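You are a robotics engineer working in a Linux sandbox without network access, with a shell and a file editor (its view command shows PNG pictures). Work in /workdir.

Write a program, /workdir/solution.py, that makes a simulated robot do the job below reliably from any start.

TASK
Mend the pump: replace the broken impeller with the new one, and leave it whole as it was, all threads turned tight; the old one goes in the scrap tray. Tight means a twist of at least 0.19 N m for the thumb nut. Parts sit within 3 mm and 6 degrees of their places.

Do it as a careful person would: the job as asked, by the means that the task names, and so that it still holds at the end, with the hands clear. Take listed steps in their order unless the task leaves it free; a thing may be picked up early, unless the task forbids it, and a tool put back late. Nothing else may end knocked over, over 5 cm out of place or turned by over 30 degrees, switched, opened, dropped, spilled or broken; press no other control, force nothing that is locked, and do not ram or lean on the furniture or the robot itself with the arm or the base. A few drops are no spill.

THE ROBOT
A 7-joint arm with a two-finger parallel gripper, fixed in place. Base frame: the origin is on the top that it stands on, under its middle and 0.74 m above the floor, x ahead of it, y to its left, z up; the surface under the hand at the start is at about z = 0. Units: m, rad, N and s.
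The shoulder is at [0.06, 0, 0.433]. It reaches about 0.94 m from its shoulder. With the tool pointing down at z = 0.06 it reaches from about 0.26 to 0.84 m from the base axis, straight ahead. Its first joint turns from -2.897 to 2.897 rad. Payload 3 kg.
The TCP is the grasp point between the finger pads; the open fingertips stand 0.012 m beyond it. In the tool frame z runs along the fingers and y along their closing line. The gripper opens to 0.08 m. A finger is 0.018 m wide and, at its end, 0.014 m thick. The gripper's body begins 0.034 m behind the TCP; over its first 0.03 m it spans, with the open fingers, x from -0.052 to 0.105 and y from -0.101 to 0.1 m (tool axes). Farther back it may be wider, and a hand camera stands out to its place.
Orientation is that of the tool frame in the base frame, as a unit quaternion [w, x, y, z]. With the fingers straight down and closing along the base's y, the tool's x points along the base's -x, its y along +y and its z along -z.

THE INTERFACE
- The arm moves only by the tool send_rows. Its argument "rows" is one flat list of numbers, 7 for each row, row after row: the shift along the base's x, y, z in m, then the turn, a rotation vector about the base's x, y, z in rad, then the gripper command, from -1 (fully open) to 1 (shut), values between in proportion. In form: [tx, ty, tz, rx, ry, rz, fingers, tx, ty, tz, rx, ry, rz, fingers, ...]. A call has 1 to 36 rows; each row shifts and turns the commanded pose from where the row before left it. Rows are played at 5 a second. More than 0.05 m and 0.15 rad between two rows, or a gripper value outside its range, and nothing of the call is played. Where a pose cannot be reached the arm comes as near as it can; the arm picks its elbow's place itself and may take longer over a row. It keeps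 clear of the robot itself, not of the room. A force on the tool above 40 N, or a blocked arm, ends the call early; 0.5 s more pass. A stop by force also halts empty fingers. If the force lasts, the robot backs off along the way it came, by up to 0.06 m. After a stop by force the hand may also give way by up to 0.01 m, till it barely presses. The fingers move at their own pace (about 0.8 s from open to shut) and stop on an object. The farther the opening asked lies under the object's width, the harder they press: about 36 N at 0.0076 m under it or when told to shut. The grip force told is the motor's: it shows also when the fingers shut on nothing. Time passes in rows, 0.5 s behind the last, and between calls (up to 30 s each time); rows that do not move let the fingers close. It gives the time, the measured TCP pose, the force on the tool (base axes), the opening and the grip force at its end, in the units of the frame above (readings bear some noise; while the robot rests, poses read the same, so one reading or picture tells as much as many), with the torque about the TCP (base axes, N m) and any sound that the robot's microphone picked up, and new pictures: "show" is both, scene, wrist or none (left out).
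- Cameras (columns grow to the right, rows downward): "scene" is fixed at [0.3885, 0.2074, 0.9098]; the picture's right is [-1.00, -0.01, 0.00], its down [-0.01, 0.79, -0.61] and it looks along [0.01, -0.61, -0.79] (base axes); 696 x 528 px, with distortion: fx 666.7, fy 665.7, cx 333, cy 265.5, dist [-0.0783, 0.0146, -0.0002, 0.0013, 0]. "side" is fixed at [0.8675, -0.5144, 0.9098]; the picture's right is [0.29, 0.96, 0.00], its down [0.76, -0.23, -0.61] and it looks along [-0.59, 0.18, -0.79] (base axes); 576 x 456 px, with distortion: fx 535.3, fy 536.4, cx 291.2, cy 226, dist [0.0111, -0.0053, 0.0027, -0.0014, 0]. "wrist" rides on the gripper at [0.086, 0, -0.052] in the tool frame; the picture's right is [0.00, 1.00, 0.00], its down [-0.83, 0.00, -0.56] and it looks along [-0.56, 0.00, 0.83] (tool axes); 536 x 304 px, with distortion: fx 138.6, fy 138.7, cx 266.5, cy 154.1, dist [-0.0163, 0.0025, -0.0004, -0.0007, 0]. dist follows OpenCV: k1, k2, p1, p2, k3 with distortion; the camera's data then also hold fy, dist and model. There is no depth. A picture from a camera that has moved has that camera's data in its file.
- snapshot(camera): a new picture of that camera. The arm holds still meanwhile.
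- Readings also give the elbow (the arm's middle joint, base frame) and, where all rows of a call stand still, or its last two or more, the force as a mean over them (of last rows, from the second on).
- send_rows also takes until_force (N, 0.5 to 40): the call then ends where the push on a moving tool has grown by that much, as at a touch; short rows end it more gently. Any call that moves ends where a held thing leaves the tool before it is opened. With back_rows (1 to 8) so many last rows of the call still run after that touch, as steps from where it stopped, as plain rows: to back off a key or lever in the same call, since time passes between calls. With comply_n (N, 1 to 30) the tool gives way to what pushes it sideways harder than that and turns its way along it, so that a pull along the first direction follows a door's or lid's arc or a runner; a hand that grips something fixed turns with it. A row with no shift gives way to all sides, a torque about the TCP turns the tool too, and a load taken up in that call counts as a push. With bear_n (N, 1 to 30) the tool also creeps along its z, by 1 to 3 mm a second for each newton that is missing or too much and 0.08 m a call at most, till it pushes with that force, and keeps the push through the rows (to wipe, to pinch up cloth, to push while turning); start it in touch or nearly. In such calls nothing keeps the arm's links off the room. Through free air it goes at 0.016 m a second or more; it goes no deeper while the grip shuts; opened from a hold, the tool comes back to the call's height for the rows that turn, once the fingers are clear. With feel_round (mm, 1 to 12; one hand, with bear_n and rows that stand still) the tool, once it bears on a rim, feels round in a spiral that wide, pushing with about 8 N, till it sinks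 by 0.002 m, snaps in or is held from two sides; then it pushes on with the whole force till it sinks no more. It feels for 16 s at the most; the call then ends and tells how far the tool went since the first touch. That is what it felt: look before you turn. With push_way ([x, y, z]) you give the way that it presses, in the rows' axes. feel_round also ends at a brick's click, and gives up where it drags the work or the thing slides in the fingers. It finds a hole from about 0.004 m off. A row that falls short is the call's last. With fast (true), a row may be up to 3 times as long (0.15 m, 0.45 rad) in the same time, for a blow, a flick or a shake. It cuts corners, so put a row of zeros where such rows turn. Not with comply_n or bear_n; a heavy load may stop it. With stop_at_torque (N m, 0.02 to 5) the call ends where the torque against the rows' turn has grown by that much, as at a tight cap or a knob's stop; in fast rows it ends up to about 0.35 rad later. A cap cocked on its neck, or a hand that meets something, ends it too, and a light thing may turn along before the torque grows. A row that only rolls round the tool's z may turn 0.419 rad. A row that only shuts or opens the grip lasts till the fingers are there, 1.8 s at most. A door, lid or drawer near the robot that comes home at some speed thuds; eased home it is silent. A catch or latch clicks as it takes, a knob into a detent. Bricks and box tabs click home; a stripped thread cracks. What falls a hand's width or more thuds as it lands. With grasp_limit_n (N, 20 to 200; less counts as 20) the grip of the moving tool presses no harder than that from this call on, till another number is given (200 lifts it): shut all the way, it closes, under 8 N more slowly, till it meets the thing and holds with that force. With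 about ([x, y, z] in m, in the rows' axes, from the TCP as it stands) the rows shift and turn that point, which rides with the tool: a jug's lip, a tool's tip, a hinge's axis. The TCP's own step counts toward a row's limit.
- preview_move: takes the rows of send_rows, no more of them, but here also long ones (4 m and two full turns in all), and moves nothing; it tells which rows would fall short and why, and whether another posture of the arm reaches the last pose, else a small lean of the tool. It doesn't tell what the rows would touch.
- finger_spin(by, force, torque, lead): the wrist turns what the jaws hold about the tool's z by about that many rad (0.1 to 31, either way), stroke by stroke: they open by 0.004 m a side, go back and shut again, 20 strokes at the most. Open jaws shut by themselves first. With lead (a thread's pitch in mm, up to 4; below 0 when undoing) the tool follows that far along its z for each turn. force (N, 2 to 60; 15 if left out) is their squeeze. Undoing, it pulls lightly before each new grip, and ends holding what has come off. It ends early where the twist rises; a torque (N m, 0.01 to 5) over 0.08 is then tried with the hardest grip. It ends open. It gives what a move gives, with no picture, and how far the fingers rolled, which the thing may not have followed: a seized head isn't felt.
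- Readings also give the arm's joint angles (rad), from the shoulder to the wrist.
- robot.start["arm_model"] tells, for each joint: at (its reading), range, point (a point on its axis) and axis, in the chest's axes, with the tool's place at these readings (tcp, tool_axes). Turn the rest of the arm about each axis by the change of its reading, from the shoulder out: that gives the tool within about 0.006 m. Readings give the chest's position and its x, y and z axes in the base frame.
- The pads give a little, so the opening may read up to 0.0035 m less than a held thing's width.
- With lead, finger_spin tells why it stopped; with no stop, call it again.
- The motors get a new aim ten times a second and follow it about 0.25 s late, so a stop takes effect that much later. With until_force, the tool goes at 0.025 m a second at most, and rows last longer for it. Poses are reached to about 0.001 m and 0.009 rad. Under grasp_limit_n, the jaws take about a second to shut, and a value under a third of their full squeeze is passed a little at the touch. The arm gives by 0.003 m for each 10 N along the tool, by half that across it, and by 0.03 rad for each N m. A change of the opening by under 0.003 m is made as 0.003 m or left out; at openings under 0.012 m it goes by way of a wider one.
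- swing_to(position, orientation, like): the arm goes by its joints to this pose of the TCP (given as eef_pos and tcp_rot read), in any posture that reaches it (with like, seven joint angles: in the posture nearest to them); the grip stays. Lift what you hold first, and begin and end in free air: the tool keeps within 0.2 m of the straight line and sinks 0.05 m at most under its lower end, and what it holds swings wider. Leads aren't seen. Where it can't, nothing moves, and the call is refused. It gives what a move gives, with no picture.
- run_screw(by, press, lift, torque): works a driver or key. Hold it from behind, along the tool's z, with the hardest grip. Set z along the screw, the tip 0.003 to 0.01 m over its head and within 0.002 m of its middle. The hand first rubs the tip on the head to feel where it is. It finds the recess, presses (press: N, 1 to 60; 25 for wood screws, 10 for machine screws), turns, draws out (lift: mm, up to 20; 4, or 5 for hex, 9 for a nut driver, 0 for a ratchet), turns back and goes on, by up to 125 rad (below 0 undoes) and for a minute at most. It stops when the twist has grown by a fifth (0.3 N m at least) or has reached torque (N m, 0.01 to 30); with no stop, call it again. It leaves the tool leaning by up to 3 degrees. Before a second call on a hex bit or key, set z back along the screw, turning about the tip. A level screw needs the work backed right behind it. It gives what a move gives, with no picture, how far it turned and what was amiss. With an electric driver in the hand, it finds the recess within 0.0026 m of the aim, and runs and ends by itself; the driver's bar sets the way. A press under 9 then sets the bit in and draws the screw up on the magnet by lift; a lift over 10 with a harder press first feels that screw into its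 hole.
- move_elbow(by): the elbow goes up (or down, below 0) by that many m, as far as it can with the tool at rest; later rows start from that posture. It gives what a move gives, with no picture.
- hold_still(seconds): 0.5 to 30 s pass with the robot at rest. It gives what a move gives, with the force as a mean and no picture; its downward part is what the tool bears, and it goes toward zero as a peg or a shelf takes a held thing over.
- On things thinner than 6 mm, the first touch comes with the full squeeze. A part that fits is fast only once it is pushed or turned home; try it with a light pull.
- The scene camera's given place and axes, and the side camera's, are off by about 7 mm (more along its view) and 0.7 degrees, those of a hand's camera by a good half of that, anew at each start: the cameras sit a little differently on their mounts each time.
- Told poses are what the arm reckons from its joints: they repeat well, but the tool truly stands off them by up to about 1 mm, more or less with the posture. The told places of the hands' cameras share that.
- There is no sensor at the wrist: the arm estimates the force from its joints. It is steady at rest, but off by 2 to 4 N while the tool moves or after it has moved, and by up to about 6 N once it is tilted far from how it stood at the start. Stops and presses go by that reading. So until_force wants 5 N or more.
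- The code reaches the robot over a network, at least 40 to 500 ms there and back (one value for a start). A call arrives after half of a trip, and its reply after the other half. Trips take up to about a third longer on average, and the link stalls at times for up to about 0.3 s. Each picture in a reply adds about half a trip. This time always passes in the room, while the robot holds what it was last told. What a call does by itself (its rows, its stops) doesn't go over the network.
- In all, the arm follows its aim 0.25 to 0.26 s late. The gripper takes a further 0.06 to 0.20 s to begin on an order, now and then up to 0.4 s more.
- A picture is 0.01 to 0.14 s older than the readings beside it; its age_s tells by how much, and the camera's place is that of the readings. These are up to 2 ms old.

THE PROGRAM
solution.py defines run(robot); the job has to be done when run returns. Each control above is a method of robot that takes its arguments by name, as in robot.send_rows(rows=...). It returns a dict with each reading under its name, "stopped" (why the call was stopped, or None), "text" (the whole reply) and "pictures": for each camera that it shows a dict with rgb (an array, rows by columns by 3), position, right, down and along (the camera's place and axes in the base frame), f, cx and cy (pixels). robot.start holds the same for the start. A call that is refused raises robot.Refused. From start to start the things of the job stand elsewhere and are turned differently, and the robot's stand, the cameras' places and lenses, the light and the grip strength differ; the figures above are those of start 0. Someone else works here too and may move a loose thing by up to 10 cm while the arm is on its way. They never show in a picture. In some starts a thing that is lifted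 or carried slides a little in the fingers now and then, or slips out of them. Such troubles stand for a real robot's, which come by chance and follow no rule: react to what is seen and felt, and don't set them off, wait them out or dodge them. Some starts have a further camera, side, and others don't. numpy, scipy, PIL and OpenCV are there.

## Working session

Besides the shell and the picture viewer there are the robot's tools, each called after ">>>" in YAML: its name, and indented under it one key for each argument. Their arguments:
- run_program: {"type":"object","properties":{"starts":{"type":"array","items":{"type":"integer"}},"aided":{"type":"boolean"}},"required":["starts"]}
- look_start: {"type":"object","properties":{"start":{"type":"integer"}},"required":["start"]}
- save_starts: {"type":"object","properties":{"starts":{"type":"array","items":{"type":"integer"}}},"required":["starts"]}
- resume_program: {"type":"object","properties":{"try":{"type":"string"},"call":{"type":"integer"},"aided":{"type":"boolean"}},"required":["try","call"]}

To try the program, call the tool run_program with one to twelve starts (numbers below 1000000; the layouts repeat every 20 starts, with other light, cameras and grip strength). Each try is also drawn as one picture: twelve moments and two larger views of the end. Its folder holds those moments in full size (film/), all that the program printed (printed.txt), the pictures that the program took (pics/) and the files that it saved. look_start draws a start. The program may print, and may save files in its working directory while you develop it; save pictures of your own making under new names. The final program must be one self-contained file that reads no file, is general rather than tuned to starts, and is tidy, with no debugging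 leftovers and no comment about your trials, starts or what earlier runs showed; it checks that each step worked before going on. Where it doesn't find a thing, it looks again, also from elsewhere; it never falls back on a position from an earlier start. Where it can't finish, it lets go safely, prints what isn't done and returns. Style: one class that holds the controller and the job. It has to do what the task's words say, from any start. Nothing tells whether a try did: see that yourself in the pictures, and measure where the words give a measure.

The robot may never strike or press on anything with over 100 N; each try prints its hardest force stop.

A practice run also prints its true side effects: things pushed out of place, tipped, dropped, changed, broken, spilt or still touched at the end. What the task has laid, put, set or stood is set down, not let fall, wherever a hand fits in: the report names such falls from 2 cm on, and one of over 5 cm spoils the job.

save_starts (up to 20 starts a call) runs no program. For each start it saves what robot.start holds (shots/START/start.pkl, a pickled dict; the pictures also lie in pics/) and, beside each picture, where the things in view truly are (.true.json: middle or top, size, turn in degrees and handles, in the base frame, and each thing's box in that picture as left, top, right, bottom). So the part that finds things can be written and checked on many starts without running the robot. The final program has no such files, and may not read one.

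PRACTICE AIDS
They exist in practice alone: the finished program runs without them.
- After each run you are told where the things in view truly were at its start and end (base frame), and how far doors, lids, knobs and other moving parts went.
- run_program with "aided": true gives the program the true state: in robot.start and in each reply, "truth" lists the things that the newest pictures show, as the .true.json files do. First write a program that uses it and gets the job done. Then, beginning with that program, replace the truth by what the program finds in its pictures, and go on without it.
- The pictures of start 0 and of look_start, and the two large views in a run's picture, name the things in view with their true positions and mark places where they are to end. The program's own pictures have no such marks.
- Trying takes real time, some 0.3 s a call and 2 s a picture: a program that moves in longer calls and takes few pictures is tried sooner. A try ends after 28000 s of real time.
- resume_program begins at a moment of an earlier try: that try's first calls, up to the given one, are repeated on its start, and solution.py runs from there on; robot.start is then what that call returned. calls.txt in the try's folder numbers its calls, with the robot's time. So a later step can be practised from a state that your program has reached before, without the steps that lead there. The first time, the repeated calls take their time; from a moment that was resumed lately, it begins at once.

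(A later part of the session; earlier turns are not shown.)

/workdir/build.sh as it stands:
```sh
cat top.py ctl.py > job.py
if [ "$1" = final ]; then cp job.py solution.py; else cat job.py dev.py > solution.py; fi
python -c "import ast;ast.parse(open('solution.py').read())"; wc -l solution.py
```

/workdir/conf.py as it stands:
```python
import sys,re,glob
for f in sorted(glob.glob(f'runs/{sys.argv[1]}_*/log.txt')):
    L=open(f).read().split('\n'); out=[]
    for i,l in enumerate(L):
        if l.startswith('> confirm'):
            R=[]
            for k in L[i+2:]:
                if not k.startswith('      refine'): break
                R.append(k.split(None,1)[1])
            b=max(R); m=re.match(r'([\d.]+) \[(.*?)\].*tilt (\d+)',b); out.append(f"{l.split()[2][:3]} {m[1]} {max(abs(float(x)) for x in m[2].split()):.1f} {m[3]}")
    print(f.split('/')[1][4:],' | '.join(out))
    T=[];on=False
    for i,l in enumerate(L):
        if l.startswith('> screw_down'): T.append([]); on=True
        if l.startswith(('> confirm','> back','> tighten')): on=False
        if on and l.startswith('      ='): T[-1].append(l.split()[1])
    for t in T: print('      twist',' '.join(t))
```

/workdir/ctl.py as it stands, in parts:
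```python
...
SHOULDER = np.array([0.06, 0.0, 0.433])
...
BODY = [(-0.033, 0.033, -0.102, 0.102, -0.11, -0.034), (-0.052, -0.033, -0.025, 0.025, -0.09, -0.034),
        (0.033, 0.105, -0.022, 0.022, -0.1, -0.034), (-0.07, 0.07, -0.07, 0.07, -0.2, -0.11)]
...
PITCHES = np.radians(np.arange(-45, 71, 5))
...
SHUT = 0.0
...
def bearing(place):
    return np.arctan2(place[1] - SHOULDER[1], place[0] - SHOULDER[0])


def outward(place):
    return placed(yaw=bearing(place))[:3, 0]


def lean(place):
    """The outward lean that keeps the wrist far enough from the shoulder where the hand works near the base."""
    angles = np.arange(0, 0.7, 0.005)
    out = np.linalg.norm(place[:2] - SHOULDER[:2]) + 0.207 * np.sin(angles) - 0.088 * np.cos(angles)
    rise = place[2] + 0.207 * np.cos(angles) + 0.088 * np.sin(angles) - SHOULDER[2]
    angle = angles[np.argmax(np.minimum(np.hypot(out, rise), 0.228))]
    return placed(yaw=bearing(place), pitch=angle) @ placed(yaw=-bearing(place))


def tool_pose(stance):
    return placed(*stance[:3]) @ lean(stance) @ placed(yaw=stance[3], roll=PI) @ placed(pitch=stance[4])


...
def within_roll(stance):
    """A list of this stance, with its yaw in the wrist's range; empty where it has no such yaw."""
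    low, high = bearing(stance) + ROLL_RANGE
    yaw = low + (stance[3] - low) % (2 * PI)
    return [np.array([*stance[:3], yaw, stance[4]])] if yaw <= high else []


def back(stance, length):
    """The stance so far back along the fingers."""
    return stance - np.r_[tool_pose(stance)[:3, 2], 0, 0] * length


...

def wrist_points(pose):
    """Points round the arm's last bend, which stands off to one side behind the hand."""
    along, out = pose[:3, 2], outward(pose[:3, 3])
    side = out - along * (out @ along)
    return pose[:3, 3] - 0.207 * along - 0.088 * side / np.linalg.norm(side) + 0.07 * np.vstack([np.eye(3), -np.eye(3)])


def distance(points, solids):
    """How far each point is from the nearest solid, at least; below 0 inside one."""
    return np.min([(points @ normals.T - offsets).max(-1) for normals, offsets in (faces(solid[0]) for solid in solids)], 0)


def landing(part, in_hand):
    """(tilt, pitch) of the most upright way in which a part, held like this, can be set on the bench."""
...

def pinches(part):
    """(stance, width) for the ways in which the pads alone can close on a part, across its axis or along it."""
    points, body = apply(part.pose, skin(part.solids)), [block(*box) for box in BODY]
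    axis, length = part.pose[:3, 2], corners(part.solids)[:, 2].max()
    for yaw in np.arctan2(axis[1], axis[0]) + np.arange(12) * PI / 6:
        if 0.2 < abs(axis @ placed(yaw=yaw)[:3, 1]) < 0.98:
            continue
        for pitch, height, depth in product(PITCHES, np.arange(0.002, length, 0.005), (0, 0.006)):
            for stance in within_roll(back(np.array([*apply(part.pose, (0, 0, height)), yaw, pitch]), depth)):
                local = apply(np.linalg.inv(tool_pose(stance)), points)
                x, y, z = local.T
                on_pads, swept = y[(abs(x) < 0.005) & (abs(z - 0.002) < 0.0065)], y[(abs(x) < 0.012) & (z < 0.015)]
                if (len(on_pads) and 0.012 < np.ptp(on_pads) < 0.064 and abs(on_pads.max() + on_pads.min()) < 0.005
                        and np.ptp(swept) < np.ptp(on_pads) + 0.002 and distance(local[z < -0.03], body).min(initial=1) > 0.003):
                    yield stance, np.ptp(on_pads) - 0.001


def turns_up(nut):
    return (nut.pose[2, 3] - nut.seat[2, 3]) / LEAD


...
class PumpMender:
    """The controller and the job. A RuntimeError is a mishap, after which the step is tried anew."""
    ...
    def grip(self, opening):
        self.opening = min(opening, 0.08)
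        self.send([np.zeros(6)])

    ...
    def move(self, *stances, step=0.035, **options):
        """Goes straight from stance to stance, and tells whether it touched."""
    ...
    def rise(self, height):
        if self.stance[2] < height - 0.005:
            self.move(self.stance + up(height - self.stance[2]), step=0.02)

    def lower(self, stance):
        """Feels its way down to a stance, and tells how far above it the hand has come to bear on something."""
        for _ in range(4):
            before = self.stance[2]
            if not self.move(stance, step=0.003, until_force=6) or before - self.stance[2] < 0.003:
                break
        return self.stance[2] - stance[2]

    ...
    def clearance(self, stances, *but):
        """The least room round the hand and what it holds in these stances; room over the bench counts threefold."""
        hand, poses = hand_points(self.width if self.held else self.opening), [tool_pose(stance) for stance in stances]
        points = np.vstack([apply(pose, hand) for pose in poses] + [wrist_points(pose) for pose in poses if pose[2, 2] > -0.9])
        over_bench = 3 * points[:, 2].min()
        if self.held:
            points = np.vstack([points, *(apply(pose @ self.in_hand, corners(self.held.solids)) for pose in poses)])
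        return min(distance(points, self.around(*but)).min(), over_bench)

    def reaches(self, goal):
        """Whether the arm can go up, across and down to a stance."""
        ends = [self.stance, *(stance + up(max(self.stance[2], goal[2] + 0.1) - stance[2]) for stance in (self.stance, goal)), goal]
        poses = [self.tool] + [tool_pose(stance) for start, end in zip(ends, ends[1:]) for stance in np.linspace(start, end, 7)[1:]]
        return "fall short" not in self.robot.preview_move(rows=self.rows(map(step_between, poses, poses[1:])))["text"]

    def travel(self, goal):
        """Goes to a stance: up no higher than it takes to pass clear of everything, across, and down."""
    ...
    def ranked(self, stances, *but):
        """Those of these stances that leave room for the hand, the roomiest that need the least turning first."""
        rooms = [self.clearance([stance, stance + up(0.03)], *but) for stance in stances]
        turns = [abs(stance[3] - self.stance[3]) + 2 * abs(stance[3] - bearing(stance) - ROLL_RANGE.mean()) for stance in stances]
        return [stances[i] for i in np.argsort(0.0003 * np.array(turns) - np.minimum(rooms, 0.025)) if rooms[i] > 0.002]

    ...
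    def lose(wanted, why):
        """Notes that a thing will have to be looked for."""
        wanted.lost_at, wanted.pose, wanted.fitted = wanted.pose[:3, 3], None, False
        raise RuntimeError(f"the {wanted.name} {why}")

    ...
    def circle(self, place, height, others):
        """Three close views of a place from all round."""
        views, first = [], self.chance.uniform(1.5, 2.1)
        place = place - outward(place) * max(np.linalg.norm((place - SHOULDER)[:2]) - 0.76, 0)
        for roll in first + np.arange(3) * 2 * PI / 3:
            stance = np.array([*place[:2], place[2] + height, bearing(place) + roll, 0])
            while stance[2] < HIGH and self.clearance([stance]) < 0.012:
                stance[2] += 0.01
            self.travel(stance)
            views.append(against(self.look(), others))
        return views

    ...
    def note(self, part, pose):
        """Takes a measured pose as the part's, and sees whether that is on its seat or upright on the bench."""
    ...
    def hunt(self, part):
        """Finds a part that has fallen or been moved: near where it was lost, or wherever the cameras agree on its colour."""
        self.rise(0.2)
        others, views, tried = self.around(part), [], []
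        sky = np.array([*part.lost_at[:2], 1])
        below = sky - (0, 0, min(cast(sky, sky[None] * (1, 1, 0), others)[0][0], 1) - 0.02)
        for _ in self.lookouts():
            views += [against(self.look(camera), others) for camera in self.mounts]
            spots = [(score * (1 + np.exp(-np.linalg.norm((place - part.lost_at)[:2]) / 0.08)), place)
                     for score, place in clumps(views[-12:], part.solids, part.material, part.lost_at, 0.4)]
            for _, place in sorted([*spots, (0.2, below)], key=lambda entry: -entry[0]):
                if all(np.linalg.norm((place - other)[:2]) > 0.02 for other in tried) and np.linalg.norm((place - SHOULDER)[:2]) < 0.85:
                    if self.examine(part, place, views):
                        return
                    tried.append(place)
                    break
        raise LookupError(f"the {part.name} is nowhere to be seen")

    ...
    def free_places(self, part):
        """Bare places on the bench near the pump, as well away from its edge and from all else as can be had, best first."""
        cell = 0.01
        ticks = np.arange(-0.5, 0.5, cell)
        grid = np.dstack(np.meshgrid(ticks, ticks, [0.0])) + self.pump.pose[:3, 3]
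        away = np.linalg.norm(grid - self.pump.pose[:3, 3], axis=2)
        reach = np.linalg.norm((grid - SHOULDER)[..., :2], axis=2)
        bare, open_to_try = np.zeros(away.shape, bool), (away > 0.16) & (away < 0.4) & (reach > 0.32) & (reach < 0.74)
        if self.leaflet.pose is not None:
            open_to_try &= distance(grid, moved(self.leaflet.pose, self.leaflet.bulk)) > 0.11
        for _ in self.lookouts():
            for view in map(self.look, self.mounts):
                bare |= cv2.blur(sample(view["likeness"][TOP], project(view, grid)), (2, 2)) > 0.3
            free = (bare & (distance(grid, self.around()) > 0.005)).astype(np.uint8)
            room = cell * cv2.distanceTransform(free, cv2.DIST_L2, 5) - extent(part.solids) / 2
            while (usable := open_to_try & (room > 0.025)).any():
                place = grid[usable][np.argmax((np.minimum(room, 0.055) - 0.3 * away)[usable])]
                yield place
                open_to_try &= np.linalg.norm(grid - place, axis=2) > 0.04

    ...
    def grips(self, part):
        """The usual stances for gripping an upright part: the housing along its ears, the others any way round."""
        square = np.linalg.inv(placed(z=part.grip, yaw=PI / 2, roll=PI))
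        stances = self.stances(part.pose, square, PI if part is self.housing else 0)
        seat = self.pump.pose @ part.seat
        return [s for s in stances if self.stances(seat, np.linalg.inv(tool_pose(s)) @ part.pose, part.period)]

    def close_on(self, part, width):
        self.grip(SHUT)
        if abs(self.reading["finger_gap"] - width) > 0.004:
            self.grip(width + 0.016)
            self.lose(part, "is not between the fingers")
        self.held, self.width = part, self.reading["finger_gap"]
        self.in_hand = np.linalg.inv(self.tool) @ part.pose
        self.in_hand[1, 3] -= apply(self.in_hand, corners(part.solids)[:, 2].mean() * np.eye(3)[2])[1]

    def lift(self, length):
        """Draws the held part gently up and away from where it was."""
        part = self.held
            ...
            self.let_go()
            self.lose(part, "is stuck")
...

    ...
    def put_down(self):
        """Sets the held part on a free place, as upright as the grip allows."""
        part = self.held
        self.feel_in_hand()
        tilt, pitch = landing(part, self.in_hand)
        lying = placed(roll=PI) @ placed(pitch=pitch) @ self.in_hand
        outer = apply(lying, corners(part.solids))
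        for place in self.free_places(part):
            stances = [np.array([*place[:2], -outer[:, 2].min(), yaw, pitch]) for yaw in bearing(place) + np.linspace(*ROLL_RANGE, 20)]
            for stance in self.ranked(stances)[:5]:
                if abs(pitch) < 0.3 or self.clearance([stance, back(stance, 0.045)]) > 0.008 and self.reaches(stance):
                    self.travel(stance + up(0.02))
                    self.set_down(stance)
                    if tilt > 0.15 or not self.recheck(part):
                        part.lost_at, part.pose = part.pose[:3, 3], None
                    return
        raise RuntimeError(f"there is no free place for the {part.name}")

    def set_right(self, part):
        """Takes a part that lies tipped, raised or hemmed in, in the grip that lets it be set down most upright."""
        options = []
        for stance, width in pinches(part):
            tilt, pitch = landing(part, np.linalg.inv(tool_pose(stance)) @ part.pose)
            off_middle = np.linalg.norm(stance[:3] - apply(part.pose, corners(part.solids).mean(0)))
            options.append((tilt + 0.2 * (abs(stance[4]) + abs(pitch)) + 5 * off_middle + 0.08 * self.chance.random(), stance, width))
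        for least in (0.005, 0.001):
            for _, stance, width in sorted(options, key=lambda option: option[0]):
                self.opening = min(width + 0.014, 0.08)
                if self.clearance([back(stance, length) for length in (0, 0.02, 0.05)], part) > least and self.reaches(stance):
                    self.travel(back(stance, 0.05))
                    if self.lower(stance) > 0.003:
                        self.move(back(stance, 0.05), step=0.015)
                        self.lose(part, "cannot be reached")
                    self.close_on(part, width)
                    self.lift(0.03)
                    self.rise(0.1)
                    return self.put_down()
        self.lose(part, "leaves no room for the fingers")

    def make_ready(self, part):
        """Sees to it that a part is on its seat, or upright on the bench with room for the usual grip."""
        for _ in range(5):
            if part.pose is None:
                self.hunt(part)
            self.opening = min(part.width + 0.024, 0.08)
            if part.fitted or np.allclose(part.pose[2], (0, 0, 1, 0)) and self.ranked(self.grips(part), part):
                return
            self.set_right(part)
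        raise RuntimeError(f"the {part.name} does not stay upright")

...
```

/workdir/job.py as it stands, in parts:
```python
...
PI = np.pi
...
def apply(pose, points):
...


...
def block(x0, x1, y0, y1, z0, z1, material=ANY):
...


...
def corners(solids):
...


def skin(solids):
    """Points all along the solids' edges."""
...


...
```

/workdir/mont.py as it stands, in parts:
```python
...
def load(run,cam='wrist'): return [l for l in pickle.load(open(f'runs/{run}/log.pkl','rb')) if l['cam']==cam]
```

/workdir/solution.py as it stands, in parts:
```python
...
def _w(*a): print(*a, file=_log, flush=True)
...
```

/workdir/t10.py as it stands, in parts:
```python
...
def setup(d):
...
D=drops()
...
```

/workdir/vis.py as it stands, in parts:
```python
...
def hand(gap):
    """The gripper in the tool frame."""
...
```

View /workdir/v/a.png

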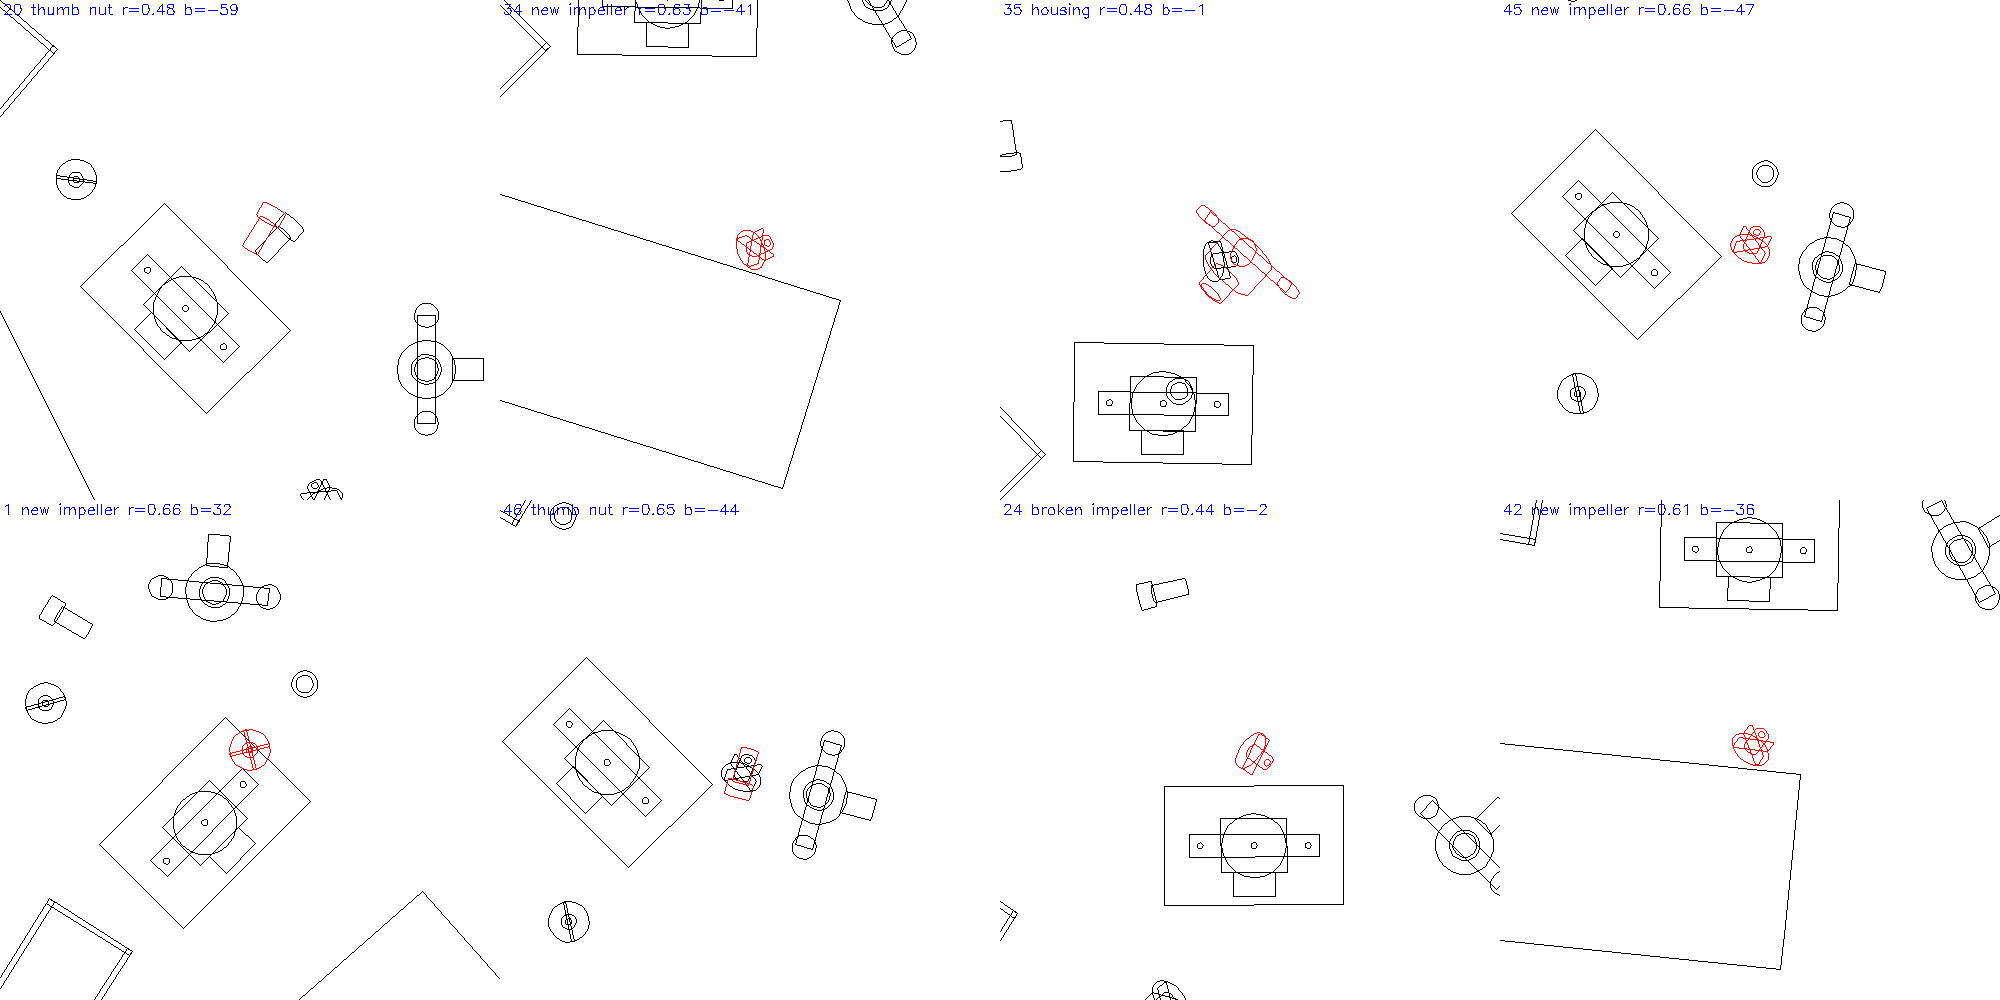

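```bash
cd /workdir; python - <<'E'
s=open('ctl.py').read()
def rep(a,b):
    global s
    assert s.count(a)==1,(s.count(a),a)
    s=s.replace(a,b)
def cut(a,b,new):
    global s
    i=s.index(a); j=s.index(b,i); s=s[:i]+new+s[j:]
cut("def wrist_points(pose):","def distance(",'''def wrist(pose):
    """The middle of the arm's last bend, which stands off to one side behind the hand."""
    along, out = pose[:3, 2], outward(pose[:3, 3])
    side = out - along * (out @ along)
    return pose[:3, 3] - 0.207 * along - 0.088 * side / np.linalg.norm(side)


''')
rep("def outward(place):","""def radius(place):
    return np.hypot(place[..., 0] - SHOULDER[0], place[..., 1] - SHOULDER[1])


def outward(place):""")
rep("out = np.linalg.norm(place[:2] - SHOULDER[:2]) + 0.207","out = radius(place) + 0.207")
rep("max(np.linalg.norm((place - SHOULDER)[:2]) - 0.76, 0)","max(radius(place) - 0.75, 0)")
rep("np.linalg.norm((place - SHOULDER)[:2]) < 0.85","radius(place) < 0.85")
rep("""        reach = np.linalg.norm((grid - SHOULDER)[..., :2], axis=2)
""","")
rep("(reach > 0.32) & (reach < 0.74)","(radius(grid) > 0.32) & (radius(grid) < 0.74)")
cut("def pinches(part):","def turns_up",'''def pinches(part):
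    """(stance, width, square) for the ways to close the pads on a part; square ones leave it lying as it does."""
    points, body = apply(part.pose, skin(part.solids)), [block(*box) for box in BODY]
    axis, length = part.pose[:3, 2], corners(part.solids)[:, 2].max()
    yaws = np.arctan2(axis[1], axis[0]) + np.arange(12) * PI / 6
    for yaw, pitch, height, depth in product(yaws, PITCHES, np.arange(0.002, length, 0.005), (0, 0.006)):
        for stance in within_roll(back(np.array([*apply(part.pose, (0, 0, height)), yaw, pitch]), depth)):
            tool = tool_pose(stance)
            local = apply(np.linalg.inv(tool), points)
            x, y, z = local.T
            on_pads, swept = y[(abs(x) < 0.005) & (abs(z - 0.002) < 0.0065)], y[(abs(x) < 0.012) & (z < 0.015)]
            if len(on_pads) and np.ptp(on_pads) > 0.012 and distance(local[z < -0.03], body).min(initial=1) > 0.003:
                width = 2 * abs(swept).max()
                if width < 0.066:
                    yield stance, width - 0.001, width < np.ptp(on_pads) + 0.004 and not 0.2 < abs(axis @ tool[:3, 1]) < 0.98


''')
rep("""        points = np.vstack([apply(pose, hand) for pose in poses] + [wrist_points(pose) for pose in poses if pose[2, 2] > -0.9])
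""","""        ball = 0.07 * np.vstack([np.eye(3), -np.eye(3)])
        points = np.vstack([apply(pose, hand) for pose in poses] + [wrist(pose) + ball for pose in poses if pose[2, 2] > -0.9])
""")
rep('''        """Whether the arm can go up, across and down to a stance."""
''','''        """Whether the arm can go up, across and down to a stance, and back along the fingers, without stretching."""
        if any(np.linalg.norm(wrist(tool_pose(back(goal, length))) - SHOULDER) > 0.7 for length in (0, 0.05)):
            return False
''')
rep("""    def close_on(self, part, width):
        self.grip(SHUT)
        if abs(self.reading["finger_gap"] - width) > 0.004:""","""    def close_on(self, part, width, exact=True):
        self.grip(SHUT)
        if not (width - 0.005 if exact else 0.009) < self.reading["finger_gap"] < width + 0.004:""")
rep("for stance in self.ranked(stances)[:5]:","for stance in self.ranked(stances):")
cut("    def set_right(self, part):","    def make_ready",'''    def best_pinch(self, part):
        """(stance, width, square) of the pinch with room for the hand that lets a part be set down most upright."""
        options, best = [], (np.inf, None)
        for stance, width, square in pinches(part):
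            tilt, pitch = landing(part, np.linalg.inv(tool_pose(stance)) @ part.pose) if square else (PI, 0)
            off_middle = np.linalg.norm(stance[:3] - apply(part.pose, corners(part.solids).mean(0)))
            cost = tilt + 0.2 * (abs(stance[4]) + abs(pitch)) + 5 * off_middle + 0.08 * self.chance.random()
            options.append((cost, stance, width, square))
        for cost, stance, width, square in sorted(options, key=lambda option: option[0]):
            if cost > best[0]:
                break
            self.opening = min(width + 0.014, 0.08)
            room = self.clearance([back(stance, length) for length in (0, 0.02, 0.05)], part)
            cost += 0.025 * max(0.008 / room - 1, 0) ** 2 if room > 0.001 else np.inf
            if cost < best[0] and self.reaches(stance):
                best = cost, (stance, width, square)
        return best[1] or self.lose(part, "leaves no room for the fingers")

    def set_right(self, part):
        """Takes a part that lies tipped, raised or hemmed in, and sets it down on a free place."""
        stance, width, square = self.best_pinch(part)
        self.opening = min(width + 0.014, 0.08)
        self.travel(back(stance, 0.05))
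        if self.lower(stance) > 0.003:
            self.move(back(stance, 0.05), step=0.015)
            self.lose(part, "cannot be reached")
        self.close_on(part, width, square)
        self.lift(0.03)
        self.rise(0.1)
        self.put_down()

''')
rep("""            if part.fitted or np.allclose(part.pose[2], (0, 0, 1, 0)) and self.ranked(self.grips(part), part):
""","""            stands = np.allclose(part.pose[2], (0, 0, 1, 0)) and 0.25 < radius(part.pose[:3, 3]) < 0.76
            if part.fitted or stands and self.ranked(self.grips(part), part):
""")
open('ctl.py','w').write(s)
E
sh build.sh
cat > t11.py <<'E'
from t10 import *
def plan(i):
    d=D[i]; S,m,part=setup(d); t0=time.process_time()
    m.note(part,np.load(f"v/pose_{d['run']}_{d['call']}.npy")); PumpMender.stance=property(lambda s: np.array([.4,0,.2,3.5,0]))
    m.robot.preview_move=lambda **k: dict(text='')
    m.opening=min(part.width+.024,.08)
    head=f"{i} {d['run'][4:]}/{d['call']} {d['msg'][:36]:36}"
    if part.fitted: return head+' fitted'
    if np.allclose(part.pose[2],(0,0,1,0)) and m.ranked(m.grips(part),part): return None
    try: stance,width,sq=m.best_pinch(part)
    except RuntimeError as e: return head+' NO PLAN'
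    m.opening=min(width+.014,.08); c=m.clearance([back(stance,l) for l in (0,.02,.05)],part)
    tilt,pitch=landing(part,np.linalg.inv(tool_pose(stance))@part.pose); h=apply(np.linalg.inv(part.pose),stance[:3])
    return head+f" {'' if sq else 'ROUGH'} pick {np.degrees(stance[4]):.0f} roll {np.degrees(stance[3]-bearing(stance)):.0f} z={stance[2]*1e3:.0f} h={h[2]*1e3:.0f} w={width*1e3:.0f} c={c*1e3:.0f} -> {np.degrees(pitch):.0f} tilt {np.degrees(tilt):.0f}  t {time.process_time()-t0:.0f}"
if __name__=='__main__':
    idx=[int(a) for a in sys.argv[1:]] or range(len(D))
    with Pool(2) as p:
        for r in p.imap(plan,idx):
            if r: print(r,flush=True)
E
timeout 560 python t11.py
```

```text
1247 solution.py
0 start21/225 nut B [ -48 -243   11] tilt 84 z [-0  pick -25 roll 97 z=17 h=30 w=25 c=8 -> 58 tilt 0  t 4
1 start21/253 new B [-85 -20  27] tilt 0 z [0.014,  pick 5 roll 232 z=32 h=18 w=38 c=4 -> 5 tilt 1  t 4
2 start21/277 nut P [ -35 -218   11] tilt 84 z [-0  pick -15 roll 286 z=20 h=49 w=25 c=6 -> 68 tilt 0  t 4
3 start21/301 broken P [  15 -182   12] tilt 117 z  pick -25 roll 250 z=20 h=7 w=40 c=8 -> 50 tilt 42  t 2
5 start22/222 nut B [ 191 -280   11] tilt 84 z [-0  pick -25 roll 338 z=17 h=30 w=25 c=7 -> 58 tilt 0  t 4
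8 start23/209 nut B [109 -83  12] tilt 84 z [-0.00  pick 45 roll 227 z=18 h=52 w=25 c=10 -> -39 tilt 0  t 3
10 start23/270 nut P [-39  -2  85] tilt 0 z [0.06,   pick 0 roll 319 z=92 h=32 w=25 c=11 -> 1 tilt 0  t 5
12 start23/323 housing P [  17 -145   23] tilt 127   pick -25 roll 321 z=52 h=32 w=57 c=12 -> 36 tilt 0  t 4
13 start24/209 nut B [ 132 -308   11] tilt 83 z [-0  pick -25 roll 265 z=17 h=30 w=25 c=7 -> 58 tilt 0  t 4
15 start24/261 nut P [-81   6  39] tilt 0 z [0.014,  pick 5 roll 366 z=46 h=32 w=25 c=4 -> 5 tilt 0  t 5
18 start25/209 nut B [ -16 -115   11] tilt 84 z [-0  pick -25 roll 101 z=18 h=30 w=25 c=8 -> 58 tilt 0  t 3
19 start25/237 new B [-225   36   13] tilt 124 z [-  pick -5 roll 181 z=26 h=-1 w=40 c=5 -> 50 tilt 70  t 3
20 start25/261 nut P [   3 -111   11] tilt 84 z [-0 ROUGH pick 15 roll 235 z=17 h=23 w=58 c=4 -> -25 tilt 66  t 19
21 start25/285 broken P [-152  -90   12] tilt 117 z  pick 0 roll 337 z=29 h=-2 w=40 c=3 -> 50 tilt 85  t 3
22 start26/209 nut B [  92 -254   11] tilt 84 z [-0  pick -25 roll 171 z=17 h=30 w=25 c=7 -> 58 tilt 0  t 3
23 start26/237 new B [ 93 159  13] tilt 124 z [-0.0  pick -25 roll 261 z=21 h=6 w=39 c=19 -> 50 tilt 51  t 2
24 start26/395 broken B [ -4 -88  12] tilt 117 z [-  pick 25 roll 325 z=22 h=-3 w=40 c=1 -> 50 tilt 92  t 4
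25 start26/419 housing P [-120 -239   23] tilt 127   pick -15 roll 213 z=53 h=-3 w=58 c=47 -> -45 tilt 97  t 5
26 start30/235 nut B [ -93 -222   11] tilt 84 z [-0  pick -15 roll 103 z=18 h=39 w=25 c=12 -> 68 tilt 0  t 3
27 start30/305 broken B [-188   -1   12] tilt 117 z  pick -25 roll 149 z=22 h=2 w=40 c=5 -> 45 tilt 46  t 2
28 start30/329 nut P [   3 -146   12] tilt 84 z [-0  pick -5 roll 209 z=19 h=38 w=25 c=5 -> 65 tilt 14  t 4
29 start30/353 new P [218 -60  22] tilt 48 z [-0.00  pick -15 roll 327 z=22 h=12 w=40 c=23 -> 15 tilt 18  t 2
31 start34/209 nut B [ 159 -255   11] tilt 84 z [-0  pick -15 roll 258 z=19 h=39 w=25 c=3 -> 68 tilt 0  t 3
32 start34/237 broken B [ -59 -144   12] tilt 117 z  pick -5 roll 368 z=23 h=-0 w=40 c=5 -> 50 tilt 63  t 3
33 start34/261 nut P [-17 -11  89] tilt 0 z [0.064,  pick 0 roll 188 z=101 h=37 w=25 c=7 -> -0 tilt 0  t 5
34 start34/289 new B [-96 250  13] tilt 126 z [-0.0 ROUGH pick -5 roll 123 z=20 h=9 w=45 c=8 -> 50 tilt 92  t 4
35 start34/313 housing P [ -69 -131   42] tilt 90 z NO PLAN
36 start36/267 nut B [ -23 -249   11] tilt 84 z [-0  pick -25 roll 246 z=17 h=35 w=25 c=2 -> 58 tilt 0  t 4
37 start36/324 nut P [-16 -67  20] tilt 60 z [-0.00  pick 5 roll 297 z=35 h=45 w=25 c=5 -> 65 tilt 0  t 5
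38 start36/353 new B [ 36 -88  13] tilt 124 z [-0.0  pick 10 roll 344 z=25 h=-2 w=39 c=1 -> 50 tilt 88  t 3
39 start37/209 nut B [ 168 -215   12] tilt 84 z [-0  pick -20 roll 148 z=17 h=40 w=25 c=8 -> 64 tilt 0  t 4
41 start37/261 nut P [-102 -223   11] tilt 84 z [-0  pick -15 roll 246 z=18 h=39 w=25 c=10 -> 68 tilt 0  t 3
42 start37/285 new P [ -9 191  13] tilt 124 z [-0.0  pick 50 roll 268 z=23 h=3 w=39 c=3 -> -25 tilt 52  t 2
44 start38/209 nut B [ 205 -142   25] tilt 180 z [0  pick 65 roll 187 z=36 h=14 w=16 c=6 -> -25 tilt 90  t 6
45 start38/237 new B [-103  -91   13] tilt 124 z [- ROUGH pick 10 roll 84 z=16 h=7 w=42 c=5 -> 45 tilt 96  t 6
46 start38/261 nut P [-105  -88   12] tilt 84 z [-0  pick 30 roll 299 z=15 h=9 w=16 c=1 -> 25 tilt 90  t 13
47 start38/285 broken P [  82 -109   12] tilt 117 z  pick 50 roll 272 z=20 h=4 w=40 c=7 -> -25 tilt 42  t 2
49 start39/209 nut B [  59 -268   11] tilt 84 z [-0  pick -25 roll 306 z=17 h=30 w=25 c=7 -> 59 tilt 0  t 4
51 start39/266 nut P [-190   -1   12] tilt 84 z [-0  pick -15 roll 217 z=19 h=44 w=25 c=9 -> 69 tilt 0  t 4
```

```bash
cd /workdir; cat > s5.py <<'E'
# stress: release carried parts mid-move (dev only)
_rng=None; _left=[5]
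_send=PumpMender.send
def _drop_send(self,steps,**o):
    global _rng
    if _rng is None and self.held: _rng=np.random.default_rng(int(abs(self.mounts['wrist'][0,3])*1e9)%100000+SEED)
    if self.held and not self.held.fitted and _left[0] and len(steps)>=6 and not o and abs(self.stance[4])<.2 and _rng.random()<.42:
        _left[0]-=1; k=int(_rng.integers(3,len(steps))); w=_rng.uniform(0,6.3); a=_rng.uniform(0,.14)
        rows=self.rows(steps[:k]); tip=np.array([0,0,.004,a*np.cos(w),a*np.sin(w),0])
        rows+=self.rows([tip]*2); self.opening=min(self.width+.012,.08)
        rows+=self.rows([tip+(steps[k][0],steps[k][1],0,0,0,0)]*2+[(0,0,.02,0,0,0)]*2); self.opening=0
        _w('INJECT',self.held.name)
        self.reading=self.robot.send_rows(rows=rows[:36*7])
        self.reading=self.robot.send_rows(rows=self.rows([(0,0,.02,0,0,0)]))
        return _send(self,[np.zeros(6)])
    return _send(self,steps,**o)
PumpMender.send=_drop_send
E
sh build.sh; echo "SEED=0" >> solution.py; cat s5.py >> solution.py
```

```text
1247 solution.py
```

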